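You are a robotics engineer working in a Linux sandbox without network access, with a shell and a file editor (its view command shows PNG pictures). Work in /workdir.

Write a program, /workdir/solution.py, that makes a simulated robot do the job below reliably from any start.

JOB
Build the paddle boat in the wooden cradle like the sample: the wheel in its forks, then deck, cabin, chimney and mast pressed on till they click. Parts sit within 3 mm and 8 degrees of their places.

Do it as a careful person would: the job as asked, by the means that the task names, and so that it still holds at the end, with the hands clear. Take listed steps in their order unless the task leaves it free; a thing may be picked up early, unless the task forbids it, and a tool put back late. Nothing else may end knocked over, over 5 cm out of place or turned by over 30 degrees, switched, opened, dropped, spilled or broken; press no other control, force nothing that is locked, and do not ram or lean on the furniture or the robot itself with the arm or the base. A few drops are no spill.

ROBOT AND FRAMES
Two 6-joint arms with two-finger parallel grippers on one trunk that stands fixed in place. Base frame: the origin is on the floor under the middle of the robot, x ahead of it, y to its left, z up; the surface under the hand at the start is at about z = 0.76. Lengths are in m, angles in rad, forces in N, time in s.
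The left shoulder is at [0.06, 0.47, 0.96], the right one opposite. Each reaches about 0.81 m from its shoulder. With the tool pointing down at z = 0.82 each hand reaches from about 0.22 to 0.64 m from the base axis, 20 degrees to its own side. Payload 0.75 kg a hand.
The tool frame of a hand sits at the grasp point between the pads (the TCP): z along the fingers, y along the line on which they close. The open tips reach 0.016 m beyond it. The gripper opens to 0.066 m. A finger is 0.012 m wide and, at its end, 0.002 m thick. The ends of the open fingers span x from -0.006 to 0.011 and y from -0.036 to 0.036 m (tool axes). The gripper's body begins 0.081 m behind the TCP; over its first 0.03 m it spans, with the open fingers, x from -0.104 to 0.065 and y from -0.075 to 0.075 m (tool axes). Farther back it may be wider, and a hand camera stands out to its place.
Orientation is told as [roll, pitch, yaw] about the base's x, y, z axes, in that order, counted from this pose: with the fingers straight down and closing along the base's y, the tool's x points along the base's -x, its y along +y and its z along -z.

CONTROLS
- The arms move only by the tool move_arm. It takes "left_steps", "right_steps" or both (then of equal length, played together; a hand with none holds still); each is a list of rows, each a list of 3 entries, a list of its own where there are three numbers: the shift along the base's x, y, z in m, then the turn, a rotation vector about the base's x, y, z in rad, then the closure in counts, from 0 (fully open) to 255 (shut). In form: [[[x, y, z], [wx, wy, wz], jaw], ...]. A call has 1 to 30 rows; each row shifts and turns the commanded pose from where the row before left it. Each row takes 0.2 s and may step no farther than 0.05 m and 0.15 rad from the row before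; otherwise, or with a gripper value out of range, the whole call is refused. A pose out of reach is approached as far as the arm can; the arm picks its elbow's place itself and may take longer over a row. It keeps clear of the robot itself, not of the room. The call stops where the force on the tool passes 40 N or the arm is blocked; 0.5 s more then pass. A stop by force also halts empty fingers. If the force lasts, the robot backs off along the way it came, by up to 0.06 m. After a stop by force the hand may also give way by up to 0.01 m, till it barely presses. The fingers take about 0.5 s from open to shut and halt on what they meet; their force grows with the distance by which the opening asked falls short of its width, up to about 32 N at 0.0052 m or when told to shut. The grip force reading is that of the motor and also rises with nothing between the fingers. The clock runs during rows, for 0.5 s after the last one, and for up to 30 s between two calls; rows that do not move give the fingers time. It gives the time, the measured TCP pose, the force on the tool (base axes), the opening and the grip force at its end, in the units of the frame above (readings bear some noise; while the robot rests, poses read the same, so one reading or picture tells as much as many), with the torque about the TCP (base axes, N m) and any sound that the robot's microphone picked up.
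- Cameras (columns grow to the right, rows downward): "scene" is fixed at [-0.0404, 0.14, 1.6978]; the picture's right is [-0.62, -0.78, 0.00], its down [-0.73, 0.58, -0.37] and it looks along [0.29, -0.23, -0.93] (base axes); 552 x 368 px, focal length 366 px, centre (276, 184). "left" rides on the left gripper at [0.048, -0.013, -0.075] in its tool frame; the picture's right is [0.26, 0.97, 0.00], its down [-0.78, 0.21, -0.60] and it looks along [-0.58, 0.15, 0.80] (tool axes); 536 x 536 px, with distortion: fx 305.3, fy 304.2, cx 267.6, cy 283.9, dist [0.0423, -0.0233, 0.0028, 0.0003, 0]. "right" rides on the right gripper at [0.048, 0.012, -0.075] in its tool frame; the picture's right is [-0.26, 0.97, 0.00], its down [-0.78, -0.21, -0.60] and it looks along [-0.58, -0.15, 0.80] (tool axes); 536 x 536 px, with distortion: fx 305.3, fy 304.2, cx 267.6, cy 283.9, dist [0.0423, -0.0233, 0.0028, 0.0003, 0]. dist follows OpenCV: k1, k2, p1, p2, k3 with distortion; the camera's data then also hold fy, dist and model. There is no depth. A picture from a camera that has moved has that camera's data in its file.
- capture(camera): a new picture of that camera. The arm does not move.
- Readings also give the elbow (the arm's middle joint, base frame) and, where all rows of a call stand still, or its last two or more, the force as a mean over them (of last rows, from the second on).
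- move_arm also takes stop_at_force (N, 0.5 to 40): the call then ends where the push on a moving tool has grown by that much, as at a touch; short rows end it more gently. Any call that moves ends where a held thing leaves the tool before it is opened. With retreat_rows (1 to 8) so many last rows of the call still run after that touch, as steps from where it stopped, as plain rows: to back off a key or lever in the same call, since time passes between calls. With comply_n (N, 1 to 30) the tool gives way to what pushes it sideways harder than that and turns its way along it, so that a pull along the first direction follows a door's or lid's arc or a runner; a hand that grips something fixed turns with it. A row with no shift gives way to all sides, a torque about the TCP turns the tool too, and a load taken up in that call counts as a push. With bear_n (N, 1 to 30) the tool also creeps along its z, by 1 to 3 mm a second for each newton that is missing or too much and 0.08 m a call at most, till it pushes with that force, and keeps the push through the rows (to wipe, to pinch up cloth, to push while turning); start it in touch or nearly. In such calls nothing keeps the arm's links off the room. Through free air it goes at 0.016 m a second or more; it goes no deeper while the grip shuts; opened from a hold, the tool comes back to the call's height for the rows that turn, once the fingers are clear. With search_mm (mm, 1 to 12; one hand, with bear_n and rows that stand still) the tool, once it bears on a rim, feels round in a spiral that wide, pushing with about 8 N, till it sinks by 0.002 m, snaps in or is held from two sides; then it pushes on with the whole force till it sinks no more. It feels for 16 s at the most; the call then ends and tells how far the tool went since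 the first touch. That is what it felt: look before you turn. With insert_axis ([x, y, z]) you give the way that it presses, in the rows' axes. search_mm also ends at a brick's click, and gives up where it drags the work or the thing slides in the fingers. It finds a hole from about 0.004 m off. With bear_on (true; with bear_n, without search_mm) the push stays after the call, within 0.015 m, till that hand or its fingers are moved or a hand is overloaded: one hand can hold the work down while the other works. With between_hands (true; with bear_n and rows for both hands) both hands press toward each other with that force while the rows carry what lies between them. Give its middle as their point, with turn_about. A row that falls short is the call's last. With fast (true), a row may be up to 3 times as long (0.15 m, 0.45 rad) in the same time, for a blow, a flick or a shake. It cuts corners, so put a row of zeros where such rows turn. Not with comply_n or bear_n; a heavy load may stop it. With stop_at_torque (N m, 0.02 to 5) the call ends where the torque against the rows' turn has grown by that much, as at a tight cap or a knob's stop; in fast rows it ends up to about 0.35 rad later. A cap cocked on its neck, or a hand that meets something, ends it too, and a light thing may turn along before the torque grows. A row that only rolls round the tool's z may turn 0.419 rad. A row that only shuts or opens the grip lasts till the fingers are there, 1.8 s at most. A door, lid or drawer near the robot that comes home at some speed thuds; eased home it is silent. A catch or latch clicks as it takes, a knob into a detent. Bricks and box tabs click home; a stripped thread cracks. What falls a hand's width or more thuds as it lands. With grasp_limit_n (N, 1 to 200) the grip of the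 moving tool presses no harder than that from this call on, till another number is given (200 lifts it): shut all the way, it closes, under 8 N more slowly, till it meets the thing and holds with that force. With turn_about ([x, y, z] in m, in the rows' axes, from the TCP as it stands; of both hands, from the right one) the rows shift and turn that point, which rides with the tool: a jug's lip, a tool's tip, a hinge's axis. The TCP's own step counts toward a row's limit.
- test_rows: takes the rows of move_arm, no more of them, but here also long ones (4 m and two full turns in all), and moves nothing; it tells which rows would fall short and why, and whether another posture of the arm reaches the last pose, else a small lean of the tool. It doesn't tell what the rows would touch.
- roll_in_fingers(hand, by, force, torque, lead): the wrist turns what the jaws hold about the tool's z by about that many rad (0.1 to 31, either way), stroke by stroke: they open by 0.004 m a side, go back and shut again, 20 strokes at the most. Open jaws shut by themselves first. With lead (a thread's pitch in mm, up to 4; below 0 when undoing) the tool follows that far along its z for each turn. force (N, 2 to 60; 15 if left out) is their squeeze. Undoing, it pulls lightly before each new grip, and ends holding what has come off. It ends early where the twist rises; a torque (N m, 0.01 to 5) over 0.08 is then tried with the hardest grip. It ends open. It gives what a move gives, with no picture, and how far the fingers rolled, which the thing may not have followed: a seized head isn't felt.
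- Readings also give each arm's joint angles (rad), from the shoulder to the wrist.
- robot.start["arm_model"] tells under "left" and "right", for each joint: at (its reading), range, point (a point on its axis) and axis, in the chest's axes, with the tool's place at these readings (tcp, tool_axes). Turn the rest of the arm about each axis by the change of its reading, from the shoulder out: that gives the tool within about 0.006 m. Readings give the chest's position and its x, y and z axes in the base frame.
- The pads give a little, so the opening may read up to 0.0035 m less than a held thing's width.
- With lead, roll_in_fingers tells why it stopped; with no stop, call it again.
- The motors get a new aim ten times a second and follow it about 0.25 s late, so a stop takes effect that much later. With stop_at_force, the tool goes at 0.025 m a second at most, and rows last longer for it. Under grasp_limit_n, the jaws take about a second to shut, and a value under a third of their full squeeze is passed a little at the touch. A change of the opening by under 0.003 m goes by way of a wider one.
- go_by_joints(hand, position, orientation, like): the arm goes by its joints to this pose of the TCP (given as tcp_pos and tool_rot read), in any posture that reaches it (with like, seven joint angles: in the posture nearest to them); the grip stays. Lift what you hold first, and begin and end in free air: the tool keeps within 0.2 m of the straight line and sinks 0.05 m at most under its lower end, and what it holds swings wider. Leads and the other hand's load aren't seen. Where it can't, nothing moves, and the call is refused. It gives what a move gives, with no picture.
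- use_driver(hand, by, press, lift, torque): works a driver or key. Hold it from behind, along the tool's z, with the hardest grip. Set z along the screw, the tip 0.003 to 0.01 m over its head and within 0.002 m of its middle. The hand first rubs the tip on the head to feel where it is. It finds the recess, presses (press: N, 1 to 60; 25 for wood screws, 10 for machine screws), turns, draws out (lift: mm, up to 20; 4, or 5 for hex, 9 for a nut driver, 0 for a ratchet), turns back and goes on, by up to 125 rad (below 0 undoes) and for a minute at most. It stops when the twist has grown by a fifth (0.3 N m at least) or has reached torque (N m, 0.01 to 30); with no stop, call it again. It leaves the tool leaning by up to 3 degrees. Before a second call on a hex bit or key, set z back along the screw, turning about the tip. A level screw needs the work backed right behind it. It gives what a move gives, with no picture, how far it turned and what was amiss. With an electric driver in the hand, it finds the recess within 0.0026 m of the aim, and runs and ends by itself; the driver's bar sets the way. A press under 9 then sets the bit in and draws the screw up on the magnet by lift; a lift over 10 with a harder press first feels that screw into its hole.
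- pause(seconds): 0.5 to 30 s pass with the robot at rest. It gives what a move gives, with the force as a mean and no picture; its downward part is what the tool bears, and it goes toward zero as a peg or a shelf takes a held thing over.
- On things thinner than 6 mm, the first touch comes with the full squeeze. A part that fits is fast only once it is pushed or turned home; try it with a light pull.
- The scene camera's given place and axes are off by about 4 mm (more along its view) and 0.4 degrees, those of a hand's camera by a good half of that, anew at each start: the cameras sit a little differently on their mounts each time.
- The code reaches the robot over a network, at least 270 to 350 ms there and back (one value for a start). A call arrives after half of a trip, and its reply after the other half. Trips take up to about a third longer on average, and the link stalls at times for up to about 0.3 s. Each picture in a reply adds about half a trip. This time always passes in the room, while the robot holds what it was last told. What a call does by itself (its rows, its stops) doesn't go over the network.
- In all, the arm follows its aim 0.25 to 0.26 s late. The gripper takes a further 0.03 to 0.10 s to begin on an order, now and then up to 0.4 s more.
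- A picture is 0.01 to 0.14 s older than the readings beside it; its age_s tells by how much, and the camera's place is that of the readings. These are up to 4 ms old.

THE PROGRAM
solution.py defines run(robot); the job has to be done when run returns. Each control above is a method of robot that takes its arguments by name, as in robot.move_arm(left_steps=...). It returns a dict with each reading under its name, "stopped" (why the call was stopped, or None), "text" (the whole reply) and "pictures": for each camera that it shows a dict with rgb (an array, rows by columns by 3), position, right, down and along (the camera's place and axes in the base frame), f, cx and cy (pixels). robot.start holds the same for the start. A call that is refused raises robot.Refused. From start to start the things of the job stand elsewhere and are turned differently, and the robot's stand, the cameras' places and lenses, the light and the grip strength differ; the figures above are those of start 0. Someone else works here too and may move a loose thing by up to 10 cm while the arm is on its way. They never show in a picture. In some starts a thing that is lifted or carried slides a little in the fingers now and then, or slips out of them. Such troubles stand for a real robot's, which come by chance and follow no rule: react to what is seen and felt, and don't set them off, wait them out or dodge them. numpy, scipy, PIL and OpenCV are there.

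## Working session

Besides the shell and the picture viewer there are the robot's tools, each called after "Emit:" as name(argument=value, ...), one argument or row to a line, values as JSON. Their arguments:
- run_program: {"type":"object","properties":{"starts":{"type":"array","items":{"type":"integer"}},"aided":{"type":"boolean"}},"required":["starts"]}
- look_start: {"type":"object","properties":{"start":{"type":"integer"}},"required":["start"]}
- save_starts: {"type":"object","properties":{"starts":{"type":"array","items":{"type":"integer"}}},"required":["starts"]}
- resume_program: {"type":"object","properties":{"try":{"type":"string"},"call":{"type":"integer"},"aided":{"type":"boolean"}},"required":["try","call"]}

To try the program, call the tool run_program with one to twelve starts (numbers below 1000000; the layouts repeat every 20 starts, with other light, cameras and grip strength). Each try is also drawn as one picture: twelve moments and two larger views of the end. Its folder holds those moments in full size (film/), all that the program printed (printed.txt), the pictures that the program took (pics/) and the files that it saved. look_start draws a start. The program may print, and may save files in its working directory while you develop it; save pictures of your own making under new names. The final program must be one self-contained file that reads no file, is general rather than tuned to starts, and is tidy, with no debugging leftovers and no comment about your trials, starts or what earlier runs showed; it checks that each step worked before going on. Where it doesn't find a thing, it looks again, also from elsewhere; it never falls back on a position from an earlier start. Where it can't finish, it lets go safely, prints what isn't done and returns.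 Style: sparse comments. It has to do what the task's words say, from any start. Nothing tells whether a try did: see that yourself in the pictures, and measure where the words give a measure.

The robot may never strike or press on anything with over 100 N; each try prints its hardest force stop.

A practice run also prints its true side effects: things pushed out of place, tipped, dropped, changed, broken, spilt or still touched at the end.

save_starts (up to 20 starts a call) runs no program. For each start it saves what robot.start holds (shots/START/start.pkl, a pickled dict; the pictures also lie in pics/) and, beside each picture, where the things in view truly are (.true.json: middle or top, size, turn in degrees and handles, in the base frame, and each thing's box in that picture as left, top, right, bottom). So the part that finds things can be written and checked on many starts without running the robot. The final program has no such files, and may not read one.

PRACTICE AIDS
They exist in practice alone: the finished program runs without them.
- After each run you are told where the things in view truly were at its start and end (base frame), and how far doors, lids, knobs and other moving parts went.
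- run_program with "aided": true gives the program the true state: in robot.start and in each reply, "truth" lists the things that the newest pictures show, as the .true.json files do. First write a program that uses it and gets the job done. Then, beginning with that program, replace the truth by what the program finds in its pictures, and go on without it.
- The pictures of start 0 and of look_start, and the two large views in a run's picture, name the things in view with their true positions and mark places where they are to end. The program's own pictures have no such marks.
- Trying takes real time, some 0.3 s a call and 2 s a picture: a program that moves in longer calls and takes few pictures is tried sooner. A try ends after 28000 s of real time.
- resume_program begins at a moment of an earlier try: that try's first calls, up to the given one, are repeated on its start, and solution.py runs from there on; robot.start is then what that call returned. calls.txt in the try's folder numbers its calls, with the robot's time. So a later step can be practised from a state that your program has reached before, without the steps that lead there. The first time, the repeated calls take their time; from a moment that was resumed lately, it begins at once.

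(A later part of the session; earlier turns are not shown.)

View /workdir/pics/scenes0.png

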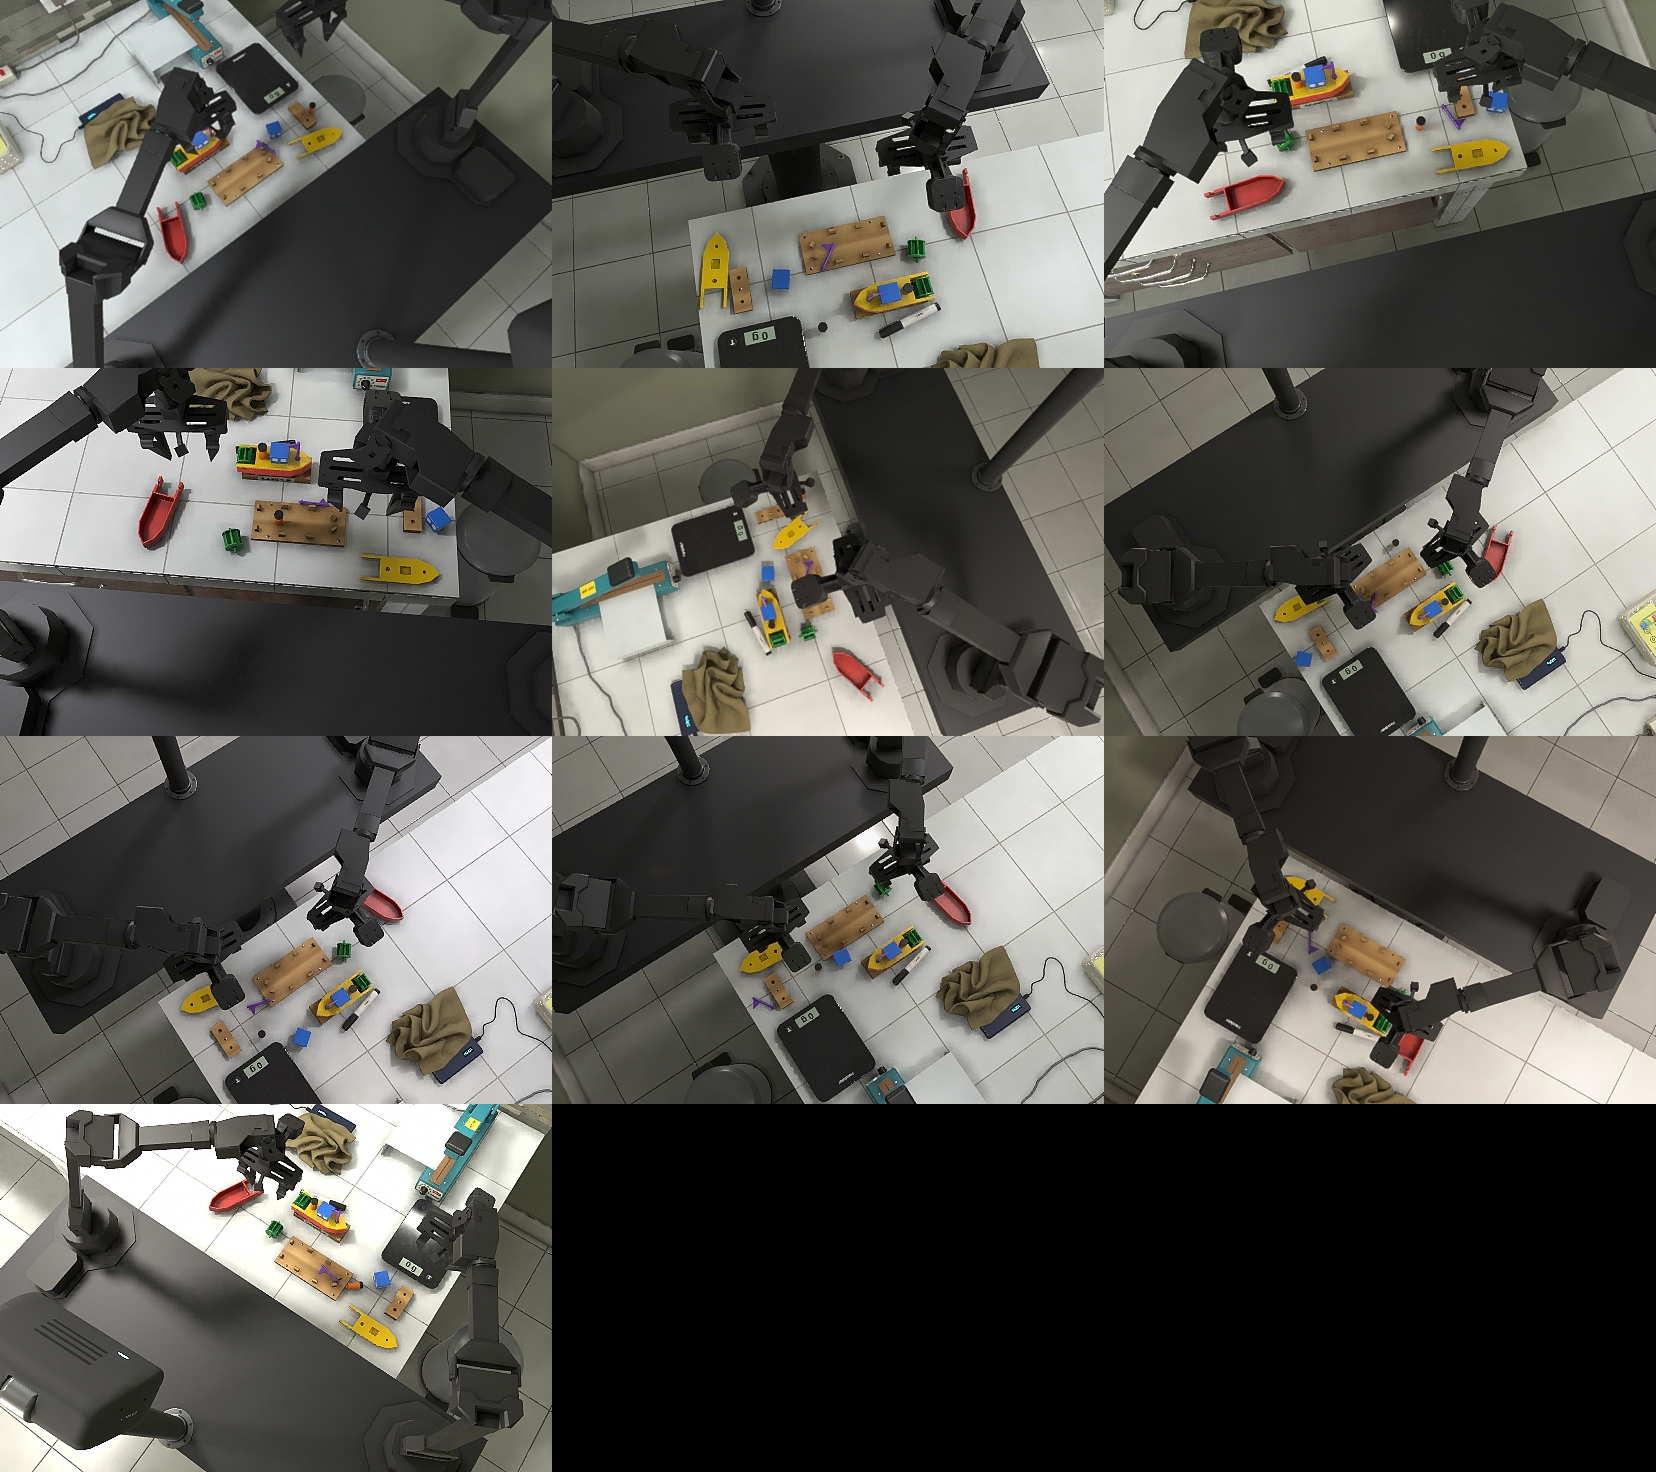

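View /workdir/pics/scenes1.png

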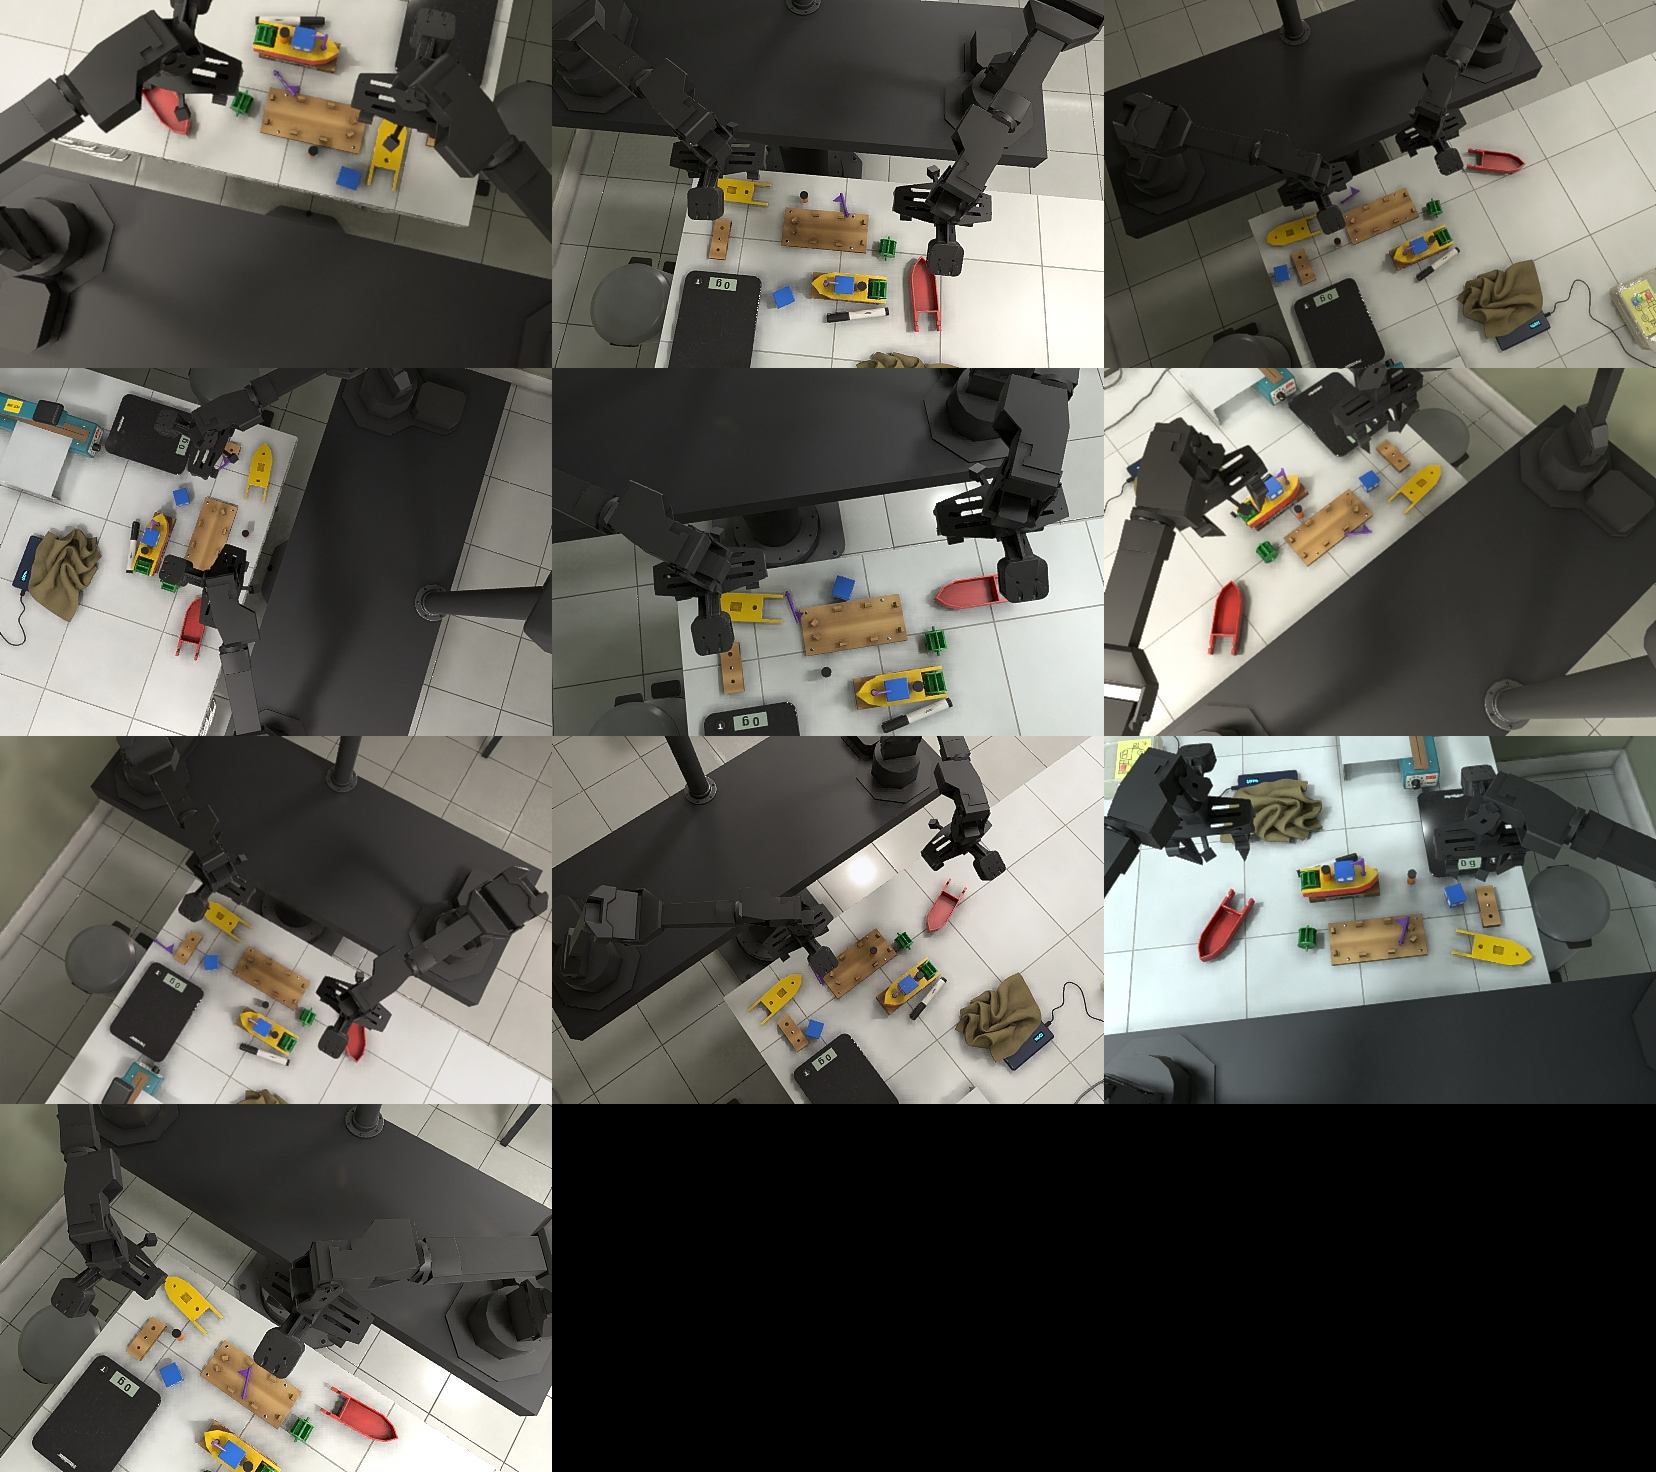

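```bash
cd /workdir; python3 -c "
from PIL import Image
W=Image.new('RGB',(536*3,536*2))
for k,(i,c) in enumerate([(0,'left'),(1,'right'),(3,'left'),(3,'right'),(9,'right'),(11,'left')]):
    W.paste(Image.open(f'shots/{i}/pics/000_{c}.png'),((k%3)*536,(k//3)*536))
W.save('pics/hands.png')
"; python3 - <<'E'
import pickle
for i in range(20):
    s=pickle.load(open(f'/workdir/shots/{i}/start.pkl','rb'))
    p=s['pictures']
    print(i,s['left_tcp_pos'],s['right_tcp_pos'],p['scene']['position'],p['scene']['f'],p['scene']['rgb'].shape,[ (p[c]['f'],p[c]['cx'],p[c]['cy'],p[c]['rgb'].shape, list(p[c]['dist'][:2])) for c in ['left']], s['chest position'])
E
```

```text
0 [0.3534, 0.0163, 0.9746] [0.338, -0.2461, 1.1063] [-0.0404  0.14    1.6978] 366.4 (368, 552, 3) [(305.3, 267.6, 283.9, (536, 536, 3), [np.float64(0.0423), np.float64(-0.0233)])] [-0.0001, -0.0001, 0.9599]
1 [0.3739, 0.1873, 1.0051] [0.2748, -0.0915, 1.0577] [ 0.6484 -0.0201  1.7218] 449.4 (368, 552, 3) [(305.3, 267.6, 283.9, (536, 536, 3), [np.float64(0.0423), np.float64(-0.0233)])] [0.0001, -0.0, 0.9598]
2 [0.353, 0.2252, 1.0626] [0.3908, -0.1487, 0.9761] [0.0684 0.0895 1.7538] 505.5 (368, 552, 3) [(305.3, 267.6, 283.9, (536, 536, 3), [np.float64(0.0423), np.float64(-0.0233)])] [-0.0, -0.0001, 0.9602]
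3 [0.3646, 0.2052, 1.0355] [0.2762, -0.0878, 1.063] [-0.079   0.0178  1.7322] 505.5 (368, 552, 3) [(305.3, 267.6, 283.9, (536, 536, 3), [np.float64(0.0423), np.float64(-0.0233)])] [0.0002, -0.0001, 0.96]
4 [0.291, 0.2025, 1.1031] [0.3496, -0.0535, 0.9755] [0.3753 0.2779 1.785 ] 353.6 (368, 552, 3) [(305.3, 267.6, 283.9, (536, 536, 3), [np.float64(0.0423), np.float64(-0.0233)])] [0.0002, -0.0001, 0.96]
5 [0.3356, 0.1133, 1.0102] [0.2615, -0.126, 1.0947] [ 0.3651 -0.09    2.1371] 505.5 (368, 552, 3) [(305.3, 267.6, 283.9, (536, 536, 3), [np.float64(0.0423), np.float64(-0.0233)])] [0.0001, -0.0002, 0.96]
6 [0.341, 0.0949, 0.9761] [0.2974, -0.1927, 1.1012] [ 0.5015 -0.1864  2.0876] 505.5 (368, 552, 3) [(305.3, 267.6, 283.9, (536, 536, 3), [np.float64(0.0423), np.float64(-0.0233)])] [-0.0, 0.0001, 0.96]
7 [0.3822, 0.2495, 0.999] [0.3486, -0.0594, 0.9751] [ 0.6121 -0.0962  2.0764] 505.5 (368, 552, 3) [(305.3, 267.6, 283.9, (536, 536, 3), [np.float64(0.0423), np.float64(-0.0233)])] [-0.0001, 0.0001, 0.9599]
8 [0.388, 0.1566, 0.9769] [0.3193, -0.1533, 1.0414] [0.353  0.0742 2.1101] 505.5 (368, 552, 3) [(305.3, 267.6, 283.9, (536, 536, 3), [np.float64(0.0423), np.float64(-0.0233)])] [0.0, 0.0002, 0.96]
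9 [0.3353, 0.1146, 1.0284] [0.4138, -0.2805, 1.0157] [-0.1181 -0.2143  2.0387] 505.5 (368, 552, 3) [(305.3, 267.6, 283.9, (536, 536, 3), [np.float64(0.0423), np.float64(-0.0233)])] [-0.0001, -0.0, 0.96]
10 [0.3334, 0.2522, 1.0309] [0.3507, -0.0475, 1.0104] [0.1751 0.0846 1.7298] 505.5 (368, 552, 3) [(305.3, 267.6, 283.9, (536, 536, 3), [np.float64(0.0423), np.float64(-0.0233)])] [0.0, 0.0, 0.96]
11 [0.3816, 0.2958, 1.0028] [0.3485, -0.0641, 1.0134] [0.5858 0.1422 1.7378] 426.2 (368, 552, 3) [(305.3, 267.6, 283.9, (536, 536, 3), [np.float64(0.0423), np.float64(-0.0233)])] [-0.0001, -0.0, 0.9599]
12 [0.32, 0.1514, 1.0203] [0.3361, -0.1121, 1.0245] [ 0.6899 -0.1223  2.0913] 505.5 (368, 552, 3) [(305.3, 267.6, 283.9, (536, 536, 3), [np.float64(0.0423), np.float64(-0.0233)])] [-0.0001, -0.0, 0.9602]
13 [0.2603, 0.128, 1.0787] [0.3902, -0.1505, 0.9769] [0.1783 0.1203 2.0876] 505.5 (368, 552, 3) [(305.3, 267.6, 283.9, (536, 536, 3), [np.float64(0.0423), np.float64(-0.0233)])] [0.0001, -0.0001, 0.96]
14 [0.3461, 0.3357, 1.0748] [0.3512, -0.0388, 0.9755] [0.5096 0.1077 1.745 ] 505.5 (368, 552, 3) [(305.3, 267.6, 283.9, (536, 536, 3), [np.float64(0.0423), np.float64(-0.0233)])] [-0.0, 0.0001, 0.96]
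15 [0.3094, 0.1721, 1.0713] [0.2739, -0.0959, 1.0682] [-0.0713  0.2032  1.7191] 447.1 (368, 552, 3) [(305.3, 267.6, 283.9, (536, 536, 3), [np.float64(0.0423), np.float64(-0.0233)])] [0.0001, -0.0002, 0.96]
16 [0.3768, 0.3065, 1.0312] [0.2871, -0.0441, 1.0552] [0.5427 0.2234 2.1233] 505.5 (368, 552, 3) [(305.3, 267.6, 283.9, (536, 536, 3), [np.float64(0.0423), np.float64(-0.0233)])] [-0.0, 0.0001, 0.9599]
17 [0.3943, 0.3075, 1.0488] [0.3488, -0.0555, 0.9749] [ 0.6178 -0.1854  2.0505] 505.5 (368, 552, 3) [(305.3, 267.6, 283.9, (536, 536, 3), [np.float64(0.0423), np.float64(-0.0233)])] [-0.0, 0.0001, 0.9601]
18 [0.394, 0.301, 1.044] [0.3383, -0.104, 1.0004] [-0.034   0.0984  1.7386] 505.5 (368, 552, 3) [(305.3, 267.6, 283.9, (536, 536, 3), [np.float64(0.0423), np.float64(-0.0233)])] [0.0003, -0.0001, 0.9598]
19 [0.3138, 0.1652, 1.0729] [0.3955, -0.1349, 0.9753] [0.4743 0.2029 1.7273] 451.2 (368, 552, 3) [(305.3, 267.6, 283.9, (536, 536, 3), [np.float64(0.0423), np.float64(-0.0233)])] [-0.0001, 0.0, 0.9601]
```

View /workdir/pics/hands.png

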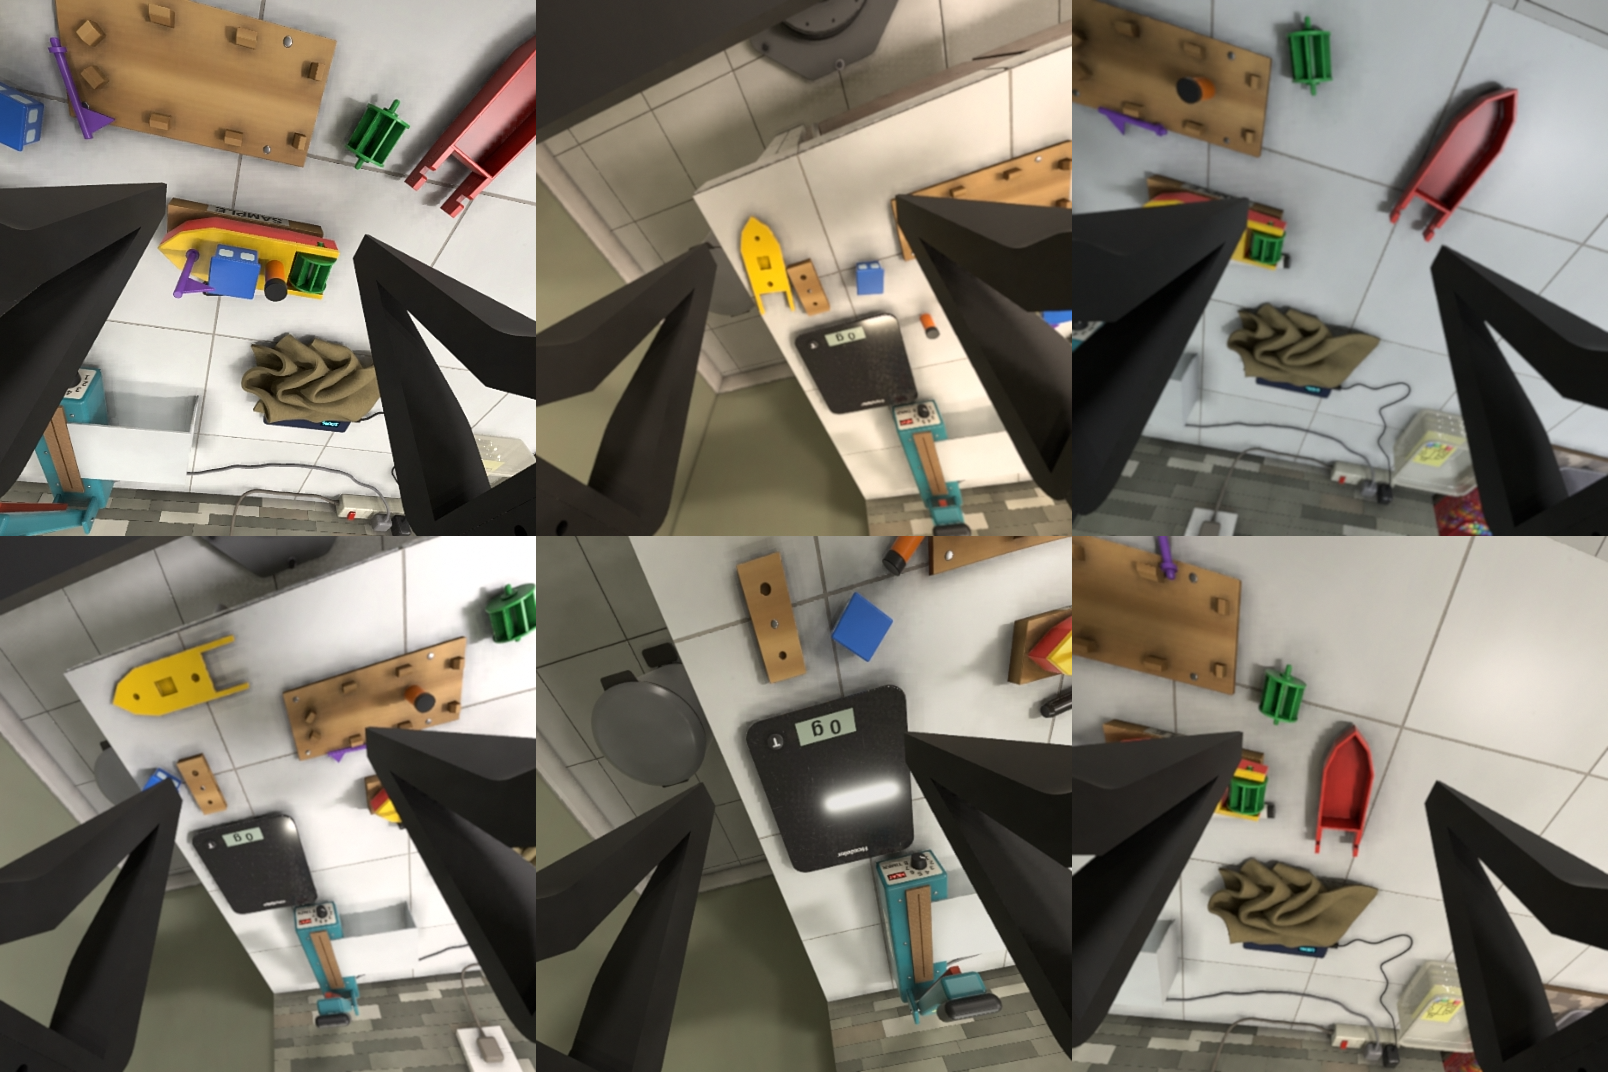

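```bash
mkdir -p /workdir/dev; cd /workdir; cat > solution.py <<'E'
import numpy as np, pickle, os, time
from scipy.spatial.transform import Rotation as Rot
R0=np.diag([-1.,1,-1])
def rot_of(rpy): return Rot.from_euler('xyz',rpy).as_matrix()@R0
def run(robot):
    s=robot.start
    print(os.getcwd(), s.keys())
    print([m for m in dir(robot) if not m.startswith('_')])
    r=robot.move_arm(left_steps=[[[0,0.03,0],[0,0,0],0]]*5)
    print(r.keys(), r['pictures'].keys()); print(r['text'])
    r=robot.move_arm(left_steps=[[[0,0.0,0],[0,0,0],0]]*2)
    print(r['text'])
    for i in range(6):
        r=robot.move_arm(left_steps=[[[0,0.0,-0.002],[0,0,0],0]])
        print(r['t'],r['left_tcp_pos'],r['left_tool_rot'],r['left_force'])
    for i in range(8):
        r=robot.move_arm(left_steps=[[[0.002,0.0,0],[0,0,0],0]])
        print(r['t'],r['left_tcp_pos'],r['left_tool_rot'],r['left_force'])
    for i in range(8):
        r=robot.move_arm(left_steps=[[[-0.002,0.0,0],[0,0,0],0]])
        print(r['t'],r['left_tcp_pos'],r['left_tool_rot'],r['left_force'])
    for i in range(8):
        r=robot.move_arm(left_steps=[[[0,0.002,0],[0,0,0],0]])
        print(r['t'],r['left_tcp_pos'],r['left_tool_rot'],r['left_force'])
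    for i in range(8):
        r=robot.move_arm(left_steps=[[[0,0,0.002],[0,0,0],0]])
        print(r['t'],r['left_tcp_pos'],r['left_tool_rot'],r['left_force'])
    r=robot.capture(camera='left'); print(r.keys(), r['text'])
    r=robot.pause(seconds=1); print(r.keys(), r['text'])
    r=robot.test_rows(left_steps=[[[0.5,0,0],[0,0,0],0]]); print(r)
    r=robot.test_rows(left_steps=[[[0.05,0,0],[0,0,0],0]]); print(r)
    for j in [0,50,100,150,200,230,255]:
        r=robot.move_arm(left_steps=[[[0,0,0],[0,0,0],j]])
        print(j,r['t'],r['left_gripper_width'],r['left_gripper_force'])
    r=robot.capture(camera='left')
    print(r.get('truth'))
E
```

```text
(no output)
```

Emit:
run_program(
  starts=[0],
  aided=true,
)

```text
start 0: the program ran to its end; ended at 55 s after 52 calls; force stops 0; side effects: none; picture: runs/003_start0/film.png
truly, at the start (base frame, m): red hull middle [0.299, 0.206, 0.774], turned 160.0 degrees; green paddle wheel middle [0.333, 0.11, 0.779], turned -103.0 degrees; yellow deck middle [0.279, -0.256, 0.766], turned -104.0 degrees; blue cabin middle [0.375, -0.176, 0.778], turned -107.0 degrees; orange chimney middle [0.363, -0.305, 0.782], turned 139.0 degrees; purple mast middle [0.349, -0.118, 0.774], turned 103.0 degrees; glued sample boat middle [0.452, 0.026, 0.817], turned -90.0 degrees; marker pen middle [0.505, 0.05, 0.769], turned -78.0 degrees; kitchen scale tare button middle [0.469, -0.305, 0.779], slid to -0.0 (shut 0.0, open 0.002); olive towel middle [0.645, 0.149, 0.781]; kitchen scale middle [0.555, -0.25, 0.769], turned -90.0 degrees; sealer timer middle [0.677, -0.167, 0.79], turned to -51.4 degrees (shut -120.0, open 120.0)
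truly, at the end (base frame, m): red hull middle [0.299, 0.206, 0.774], turned 160.0 degrees; green paddle wheel middle [0.333, 0.11, 0.779], turned -103.0 degrees; yellow deck middle [0.279, -0.256, 0.766], turned -104.0 degrees; blue cabin middle [0.375, -0.176, 0.778], turned -107.0 degrees; orange chimney middle [0.363, -0.305, 0.782], turned 139.0 degrees; purple mast middle [0.349, -0.118, 0.774], turned 103.0 degrees; glued sample boat middle [0.452, 0.026, 0.817], turned -90.0 degrees; marker pen middle [0.505, 0.05, 0.769], turned -78.0 degrees; olive towel middle [0.645, 0.149, 0.781]; kitchen scale tare button middle [0.469, -0.305, 0.779], slid to -0.0 (shut 0.0, open 0.002); kitchen scale middle [0.555, -0.25, 0.769], turned -90.0 degrees; power bank middle [0.734, 0.179, 0.768], turned -90.0 degrees
truly, parts that move: kitchen scale tare button slides from 0 (shut) to 2 (open) mm: -0 at the start, -0 to -0 on the way, -0 at the end; sealer timer turns from -120 (shut) to 120 (open) degrees: -51.4 at the start, -51.4 to -51.4 on the way, -51.4 at the end
.763], [0.724, 0.079, 0.779]], 'top_z': 0.828}, {'name': 'kitchen scale tare button', 'centre': [0.469, -0.305, 0.779], 'handles': [[0.469, -0.305, 0.781]], 'moves': 'slides', 'axis': [0.0, 0.0, -1.0], 'now': -0.0, 'shut_open': [0.0, 0.002]}, {'name': 'kitchen scale', 'centre': [0.555, -0.25, 0.769], 'size': [0.17, 0.22, 0.018], 'yaw': -90.0, 'tilt': 0, 'foot_top_z': [0.76, 0.778]}, {'name': 'power bank', 'centre': [0.734, 0.179, 0.768], 'size': [0.156, 0.066, 0.016], 'yaw': -90.0, 'tilt': 0, 'foot_top_z': [0.76, 0.776]}], 'pictures': {}}
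0 47.1 0.066 0.0
50 48.4 0.0529 0.0
100 49.9 0.0401 0.1
150 51.1 0.0269 0.0
200 52.3 0.0141 0.0
230 53.6 0.0061 0.1
255 54.6 0.0 25.7
[{'name': 'red hull', 'centre': [0.299, 0.206, 0.774], 'size': [0.159, 0.054, 0.028], 'yaw': 160.0, 'tilt': 0, 'foot_top_z': [0.76, 0.788]}, {'name': 'green paddle wheel', 'centre': [0.333, 0.11, 0.779], 'size': [0.038, 0.037, 0.056], 'yaw': -103.0, 'tilt': 90, 'foot_top_z': [0.76, 0.797]}, {'name': 'yellow deck', 'centre': [0.279, -0.256, 0.766], 'size': [0.159, 0.054, 0.013], 'yaw': -104.0, 'tilt': 0, 'foot_top_z': [0.76, 0.773]}, {'name': 'blue cabin', 'centre': [0.375, -0.176, 0.778], 'size': [0.04, 0.036, 0.036], 'yaw': -107.0, 'tilt': 0, 'foot_top_z': [0.76, 0.795]}, {'name': 'orange chimney', 'centre': [0.363, -0.305, 0.782], 'size': [0.019, 0.019, 0.044], 'yaw': 139.0, 'tilt': 0, 'foot_top_z': [0.76, 0.804]}, {'name': 'purple mast', 'centre': [0.349, -0.118, 0.774], 'size': [0.032, 0.011, 0.066], 'yaw': 103.0, 'tilt': 93, 'foot_top_z': [0.765, 0.782]}, {'name': 'glued sample boat', 'centre': [0.452, 0.026, 0.817], 'size': [0.162, 0.056, 0.114], 'yaw': -90.0, 'tilt': 0, 'foot_top_z': [0.76, 0.874]}, {'name': 'marker pen', 'centre': [0.505, 0.05, 0.769], 'size': [0.135, 0.02, 0.018], 'yaw': -78.0, 'tilt': 0, 'foot_top_z': [0.76, 0.778]}, {'name': 'olive towel', 'centre': [0.645, 0.149, 0.781], 'corners': [[0.715, 0.235, 0.782], [0.595, 0.283, 0.763], [0.606, 0.054, 0.763], [0.724, 0.079, 0.779]], 'top_z': 0.828}, {'name': 'kitchen scale tare button', 'centre': [0.469, -0.305, 0.779], 'handles': [[0.469, -0.305, 0.781]], 'moves': 'slides', 'axis': [0.0, 0.0, -1.0], 'now': -0.0, 'shut_open': [0.0, 0.002]}, {'name': 'kitchen scale', 'centre': [0.555, -0.25, 0.769], 'size': [0.17, 0.22, 0.018], 'yaw': -90.0, 'tilt': 0, 'foot_top_z': [0.76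, 0.778]}, {'name': 'power bank', 'centre': [0.734, 0.179, 0.768], 'size': [0.156, 0.066, 0.016], 'yaw': -90.0, 'tilt': 0, 'foot_top_z': [0.76, 0.776]}]
```

```bash
cd /workdir; ls -R runs/003_start0 | head -40; cut -c1-420 runs/003_start0/printed.txt; cat runs/003_start0/calls.txt | head
```

```text
runs/003_start0:
calls.txt
film
film.png
pics
printed.txt
solution.py

runs/003_start0/film:
00_0s.png
01_5s.png
02_10s.png
03_16s.png
04_21s.png
05_27s.png
06_32s.png
07_38s.png
08_43s.png
09_49s.png
10_55s.png
11_55s.png

runs/003_start0/pics:
000_left.json
000_left.png
000_right.json
000_right.png
000_scene.json
000_scene.png
049_left.json
049_left.png
062_left.json
062_left.png
/workdir/runs/003_start0 dict_keys(['stopped', 'text', 't', 'left_tcp_pos', 'left_tool_rot', 'left_force', 'left_ft_torque', 'left_gripper_width', 'left_gripper_force', 'left_joint angles', 'left_elbow', 'right_tcp_pos', 'right_tool_rot', 'right_force', 'right_ft_torque', 'right_gripper_width', 'right_gripper_force', 'right_joint angles', 'right_elbow', 'chest position', 'chest axes', 'truth', 'pictures', 'arm_model'
['Refused', 'start']
dict_keys(['stopped', 'text', 't', 'left_tcp_pos', 'left_tool_rot', 'left_force', 'left_ft_torque', 'left_gripper_width', 'left_gripper_force', 'left_joint angles', 'left_elbow', 'right_tcp_pos', 'right_tool_rot', 'right_force', 'right_ft_torque', 'right_gripper_width', 'right_gripper_force', 'right_joint angles', 'right_elbow', "left joints allow a turn about the tool's z of", 'chest position', 'chest axes', 'truth'
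t: 1.7
left_tcp_pos: [0.3539, 0.1631, 0.9707]
left_tool_rot: [0.021, 0.021, -0.002]
left_force: [9.8, -11.7, 2.7]
left_ft_torque: [0.2, 0.13, -0.02]
left_gripper_width: 0.066
left_gripper_force: 0.1
left_joint angles: [0.806, 0.271, 0.0, 1.511, 0.0, 1.389, 0.803]
left_elbow: [0.1538, 0.3695, 1.2332]
right_tcp_pos: [0.3378, -0.2459, 1.1063]
right_tool_rot: [-0.003, 0.007, 0.0]
right_force: [0.5, 0.2, 0.2]
right_ft_torque: [0.0, -0.13, -0.03]
right_gripper_width: 0.0659
right_gripper_force: 0.0
right_joint angles: [0.679, 0.01, 0.0, 1.405, 0.002, 1.735, 0.677]
right_elbow: [0.1111, -0.4292, 1.2588]
left joints allow a turn about the tool's z of: [3.84, -2.269]
chest position: [-0.0001, -0.0001, 0.9599]
chest axes: [[1.0, 0.0, 0.0], [0.0, 1.0, 0.0], [0.0, 0.0, 1.0]]
t: 3.0
left_tcp_pos: [0.3532, 0.1646, 0.9707]
left_tool_rot: [0.021, 0.021, -0.002]
left_force: [10.1, -12.2, 1.9]
left_mean force: [10.37, -11.47, 2.13]
left_ft_torque: [0.22, 0.13, 0.04]
left_gripper_width: 0.066
left_gripper_force: 0.0
left_joint angles: [0.805, 0.265, 0.0, 1.517, 0.0, 1.389, 0.803]
left_elbow: [0.1564, 0.3712, 1.2338]
right_tcp_pos: [0.3379, -0.2459, 1.1063]
right_tool_rot: [-0.003, 0.007, 0.0]
right_force: [-0.9, 0.4, 0.1]
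right_mean force: [-0.64, 0.06, -0.49]
right_ft_torque: [-0.04, -0.09, -0.07]
right_gripper_width: 0.0659
right_gripper_force: 0.0
right_joint angles: [0.679, 0.01, 0.0, 1.405, 0.002, 1.735, 0.677]
right_elbow: [0.1111, -0.4292, 1.2588]
left joints allow a turn about the tool's z of: [3.84, -2.269]
chest position: [-0.0001, -0.0001, 0.9599]
chest axes: [[1.0, 0.0, 0.0], [0.0, 1.0, 0.0], [0.0, 0.0, 1.0]]
4.0 [0.3533, 0.1648, 0.9702] [0.021, 0.021, -0.002] [10.7, -11.8, 3.3]
5.0 [0.3531, 0.1658, 0.9678] [0.021, 0.021, -0.002] [11.0, -12.1, 1.9]
6.1 [0.3535, 0.1654, 0.9675] [0.017, 0.017, -0.002] [9.0, -10.9, 1.6]
7.1 [0.3533, 0.1655, 0.9657] [0.017, 0.017, -0.002] [8.8, -10.3, 1.9]
8.1 [0.3536, 0.1654, 0.9649] [0.016, 0.016, -0.002] [7.7, -9.4, 2.5]
9.2 [0.3533, 0.1662, 0.9627] [0.016, 0.016, -0.002] [9.3, -9.5, 2.5]
10.3 [0.3541, 0.167, 0.9626] [0.016, 0.016, -0.002] [3.3, -4.5, -0.8]
11.3 [0.3548, 0.1675, 0.9629] [0.016, 0.016, -0.002] [-4.7, 4.4, -4.8]
12.4 [0.3565, 0.1674, 0.9646] [0.012, 0.012, -0.002] [-6.1, 6.7, -4.7]
13.4 [0.3585, 0.1676, 0.9666] [0.009, 0.009, -0.002] [-8.3, 6.7, -4.9]
14.5 [0.361, 0.1681, 0.968] [0.005, 0.007, -0.003] [-8.5, 8.4, -4.4]
15.6 [0.3625, 0.1675, 0.9697] [0.002, 0.002, -0.003] [-10.4, 9.5, -3.9]
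16.6 [0.3647, 0.1674, 0.9703] [0.002, 0.002, -0.003] [-11.0, 10.7, -4.1]
17.7 [0.3657, 0.1674, 0.9699] [0.002, 0.002, -0.003] [-11.0, 8.9, -4.3]
18.8 [0.3662, 0.1673, 0.9701] [0.002, 0.002, -0.003] [-3.8, 3.3, 0.0]
19.8 [0.366, 0.1671, 0.97] [0.002, 0.002, -0.002] [2.6, -2.8, 3.9]
20.8 [0.3652, 0.1671, 0.9694] [0.004, 0.004, -0.002] [5.5, -5.1, 3.7]
21.8 [0.3632, 0.1666, 0.9681] [0.005, 0.007, -0.002] [6.4, -5.5, 4.2]
22.9 [0.3606, 0.1672, 0.965] [0.01, 0.012, -0.002] [8.1, -7.0, 3.7]
23.9 [0.3587, 0.1669, 0.9639] [0.014, 0.015, -0.002] [9.6, -7.9, 2.1]
24.9 [0.357, 0.1668, 0.9625] [0.016, 0.017, 0.0] [11.2, -8.7, 2.5]
25.9 [0.3542, 0.167, 0.9598] [0.021, 0.021, 0.0] [10.5, -10.2, 1.8]
27.0 [0.3532, 0.1681, 0.9597] [0.021, 0.023, 0.0] [10.7, -11.0, 2.0]
28.0 [0.3528, 0.1689, 0.9599] [0.021, 0.023, -0.002] [10.2, -11.7, 0.8]
29.0 [0.3527, 0.1709, 0.9596] [0.021, 0.023, -0.002] [9.9, -11.1, 2.1]
30.1 [0.3533, 0.173, 0.9598] [0.021, 0.023, -0.002] [10.1, -13.1, 1.7]
31.2 [0.3524, 0.1749, 0.9597] [0.021, 0.023, -0.002] [10.9, -11.6, 1.8]
32.3 [0.3528, 0.1763, 0.9601] [0.019, 0.021, -0.002] [10.0, -12.9, 1.3]
33.3 [0.3529, 0.179, 0.9598] [0.019, 0.021, -0.002] [9.7, -10.9, 2.0]
34.4 [0.3524, 0.1807, 0.9605] [0.019, 0.021, -0.002] [9.9, -11.4, 1.9]
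35.4 [0.3523, 0.1809, 0.9606] [0.019, 0.021, -0.002] [5.4, -6.0, -2.3]
36.4 [0.3517, 0.1816, 0.9609] [0.021, 0.025, -0.002] [3.6, -4.3, -5.3]
37.5 [0.351, 0.1826, 0.9617] [0.025, 0.028, -0.001] [0.6, -2.2, -6.7]
38.5 [0.3509, 0.1834, 0.9634] [0.026, 0.03, -0.002] [-0.5, -0.6, -7.9]
39.7 [0.3512, 0.1829, 0.9651] [0.025, 0.028, -0.002] [-2.0, 0.7, -8.1]
40.8 [0.3513, 0.1829, 0.9671] [0.026, 0.028, -0.001] [-1.5, -0.1, -7.6]
41.8 [0.3514, 0.1829, 0.9689] [0.026, 0.028, -0.001] [-1.3, 1.4, -7.1]
43.0 [0.351, 0.183, 0.971] [0.026, 0.03, -0.001] [-1.3, 0.7, -6.2]
dict_keys(['stopped', 'text', 'taken', 'truth', 'pictures']) taken
dict_keys(['stopped', 'text', 't', 'left_tcp_pos', 'left_tool_rot', 'left_force', 'left_mean force', 'left_ft_torque', 'left_gripper_width', 'left_gripper_force', 'left_joint angles', 'left_elbow', 'right_tcp_pos', 'right_tool_rot', 'right_force', 'right_mean force', 'right_ft_torque', 'right_gripper_width', 'right_gripper_force', 'right_joint angles', 'right_elbow', 'chest position', 'chest axes', 'truth', 'pictures
left_tcp_pos: [0.3517, 0.1826, 0.9722]
left_tool_rot: [0.024, 0.028, -0.002]
left_force: [0.9, -0.6, -6.2]
left_mean force: [0.08, -0.14, -6.51]
left_ft_torque: [-0.16, -0.19, 0.0]
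left_gripper_width: 0.066
left_gripper_force: 0.0
left_joint angles: [0.777, 0.223, 0.0, 1.576, 0.002, 1.381, 0.773]
left_elbow: [0.153, 0.385, 1.2389]
right_tcp_pos: [0.3379, -0.2463, 1.1061]
right_tool_rot: [-0.007, 0.007, -0.001]
right_force: [1.3, 0.3, -0.2]
right_mean force: [0.98, 0.39, 0.78]
right_ft_torque: [0.01, 0.07, 0.03]
right_gripper_width: 0.0659
right_gripper_force: 0.0
right_joint angles: [0.679, 0.009, 0.0, 1.407, 0.0, 1.737, 0.677]
right_elbow: [0.1111, -0.4292, 1.2588]
chest position: [-0.0001, -0.0001, 0.9599]
chest axes: [[1.0, 0.0, 0.0], [0.0, 1.0, 0.0], [0.0, 0.0, 1.0]]
{'stopped': None, 'text': 'left hand would fall short: row 1 (row 1: the arm is stretched; short by 0.31 m and 0.0 rad; no clear posture reaches the last pose from here)', 'left hand would fall short': 'row 1 (row 1: the arm is stretched; short by 0.31 m and 0.0 rad; no clear posture reaches the last pose from here)', 'truth': [{'name': 'red hull', 'centre': [0.299, 0.206, 0.774], 'size': [0.159, 0.054, 0.028], 'yaw'
{'stopped': None, 'text': 'every row is in reach', 'every row is in reach': '', 'truth': [{'name': 'red hull', 'centre': [0.299, 0.206, 0.774], 'size': [0.159, 0.054, 0.028], 'yaw': 160.0, 'tilt': 0, 'foot_top_z': [0.76, 0.788]}, {'name': 'green paddle wheel', 'centre': [0.333, 0.11, 0.779], 'size': [0.038, 0.037, 0.056], 'yaw': -103.0, 'tilt': 90, 'foot_top_z': [0.76, 0.797]}, {'name': 'yellow deck', 'centre': [0.27
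0 47.1 0.066 0.0
50 48.4 0.0529 0.0
100 49.9 0.0401 0.1
150 51.1 0.0269 0.0
200 52.3 0.0141 0.0
230 53.6 0.0061 0.1
255 54.6 0.0 25.7
[{'name': 'red hull', 'centre': [0.299, 0.206, 0.774], 'size': [0.159, 0.054, 0.028], 'yaw': 160.0, 'tilt': 0, 'foot_top_z': [0.76, 0.788]}, {'name': 'green paddle wheel', 'centre': [0.333, 0.11, 0.779], 'size': [0.038, 0.037, 0.056], 'yaw': -103.0, 'tilt': 90, 'foot_top_z': [0.76, 0.797]}, {'name': 'yellow deck', 'centre': [0.279, -0.256, 0.766], 'size': [0.159, 0.054, 0.013], 'yaw': -104.0, 'tilt': 0, 'foot_top_z':
1 1.7 s move_arm
2 3.0 s move_arm
3 4.0 s move_arm
4 5.0 s move_arm
5 6.1 s move_arm
6 7.1 s move_arm
7 8.1 s move_arm
8 9.2 s move_arm
9 10.3 s move_arm
10 11.3 s move_arm
```

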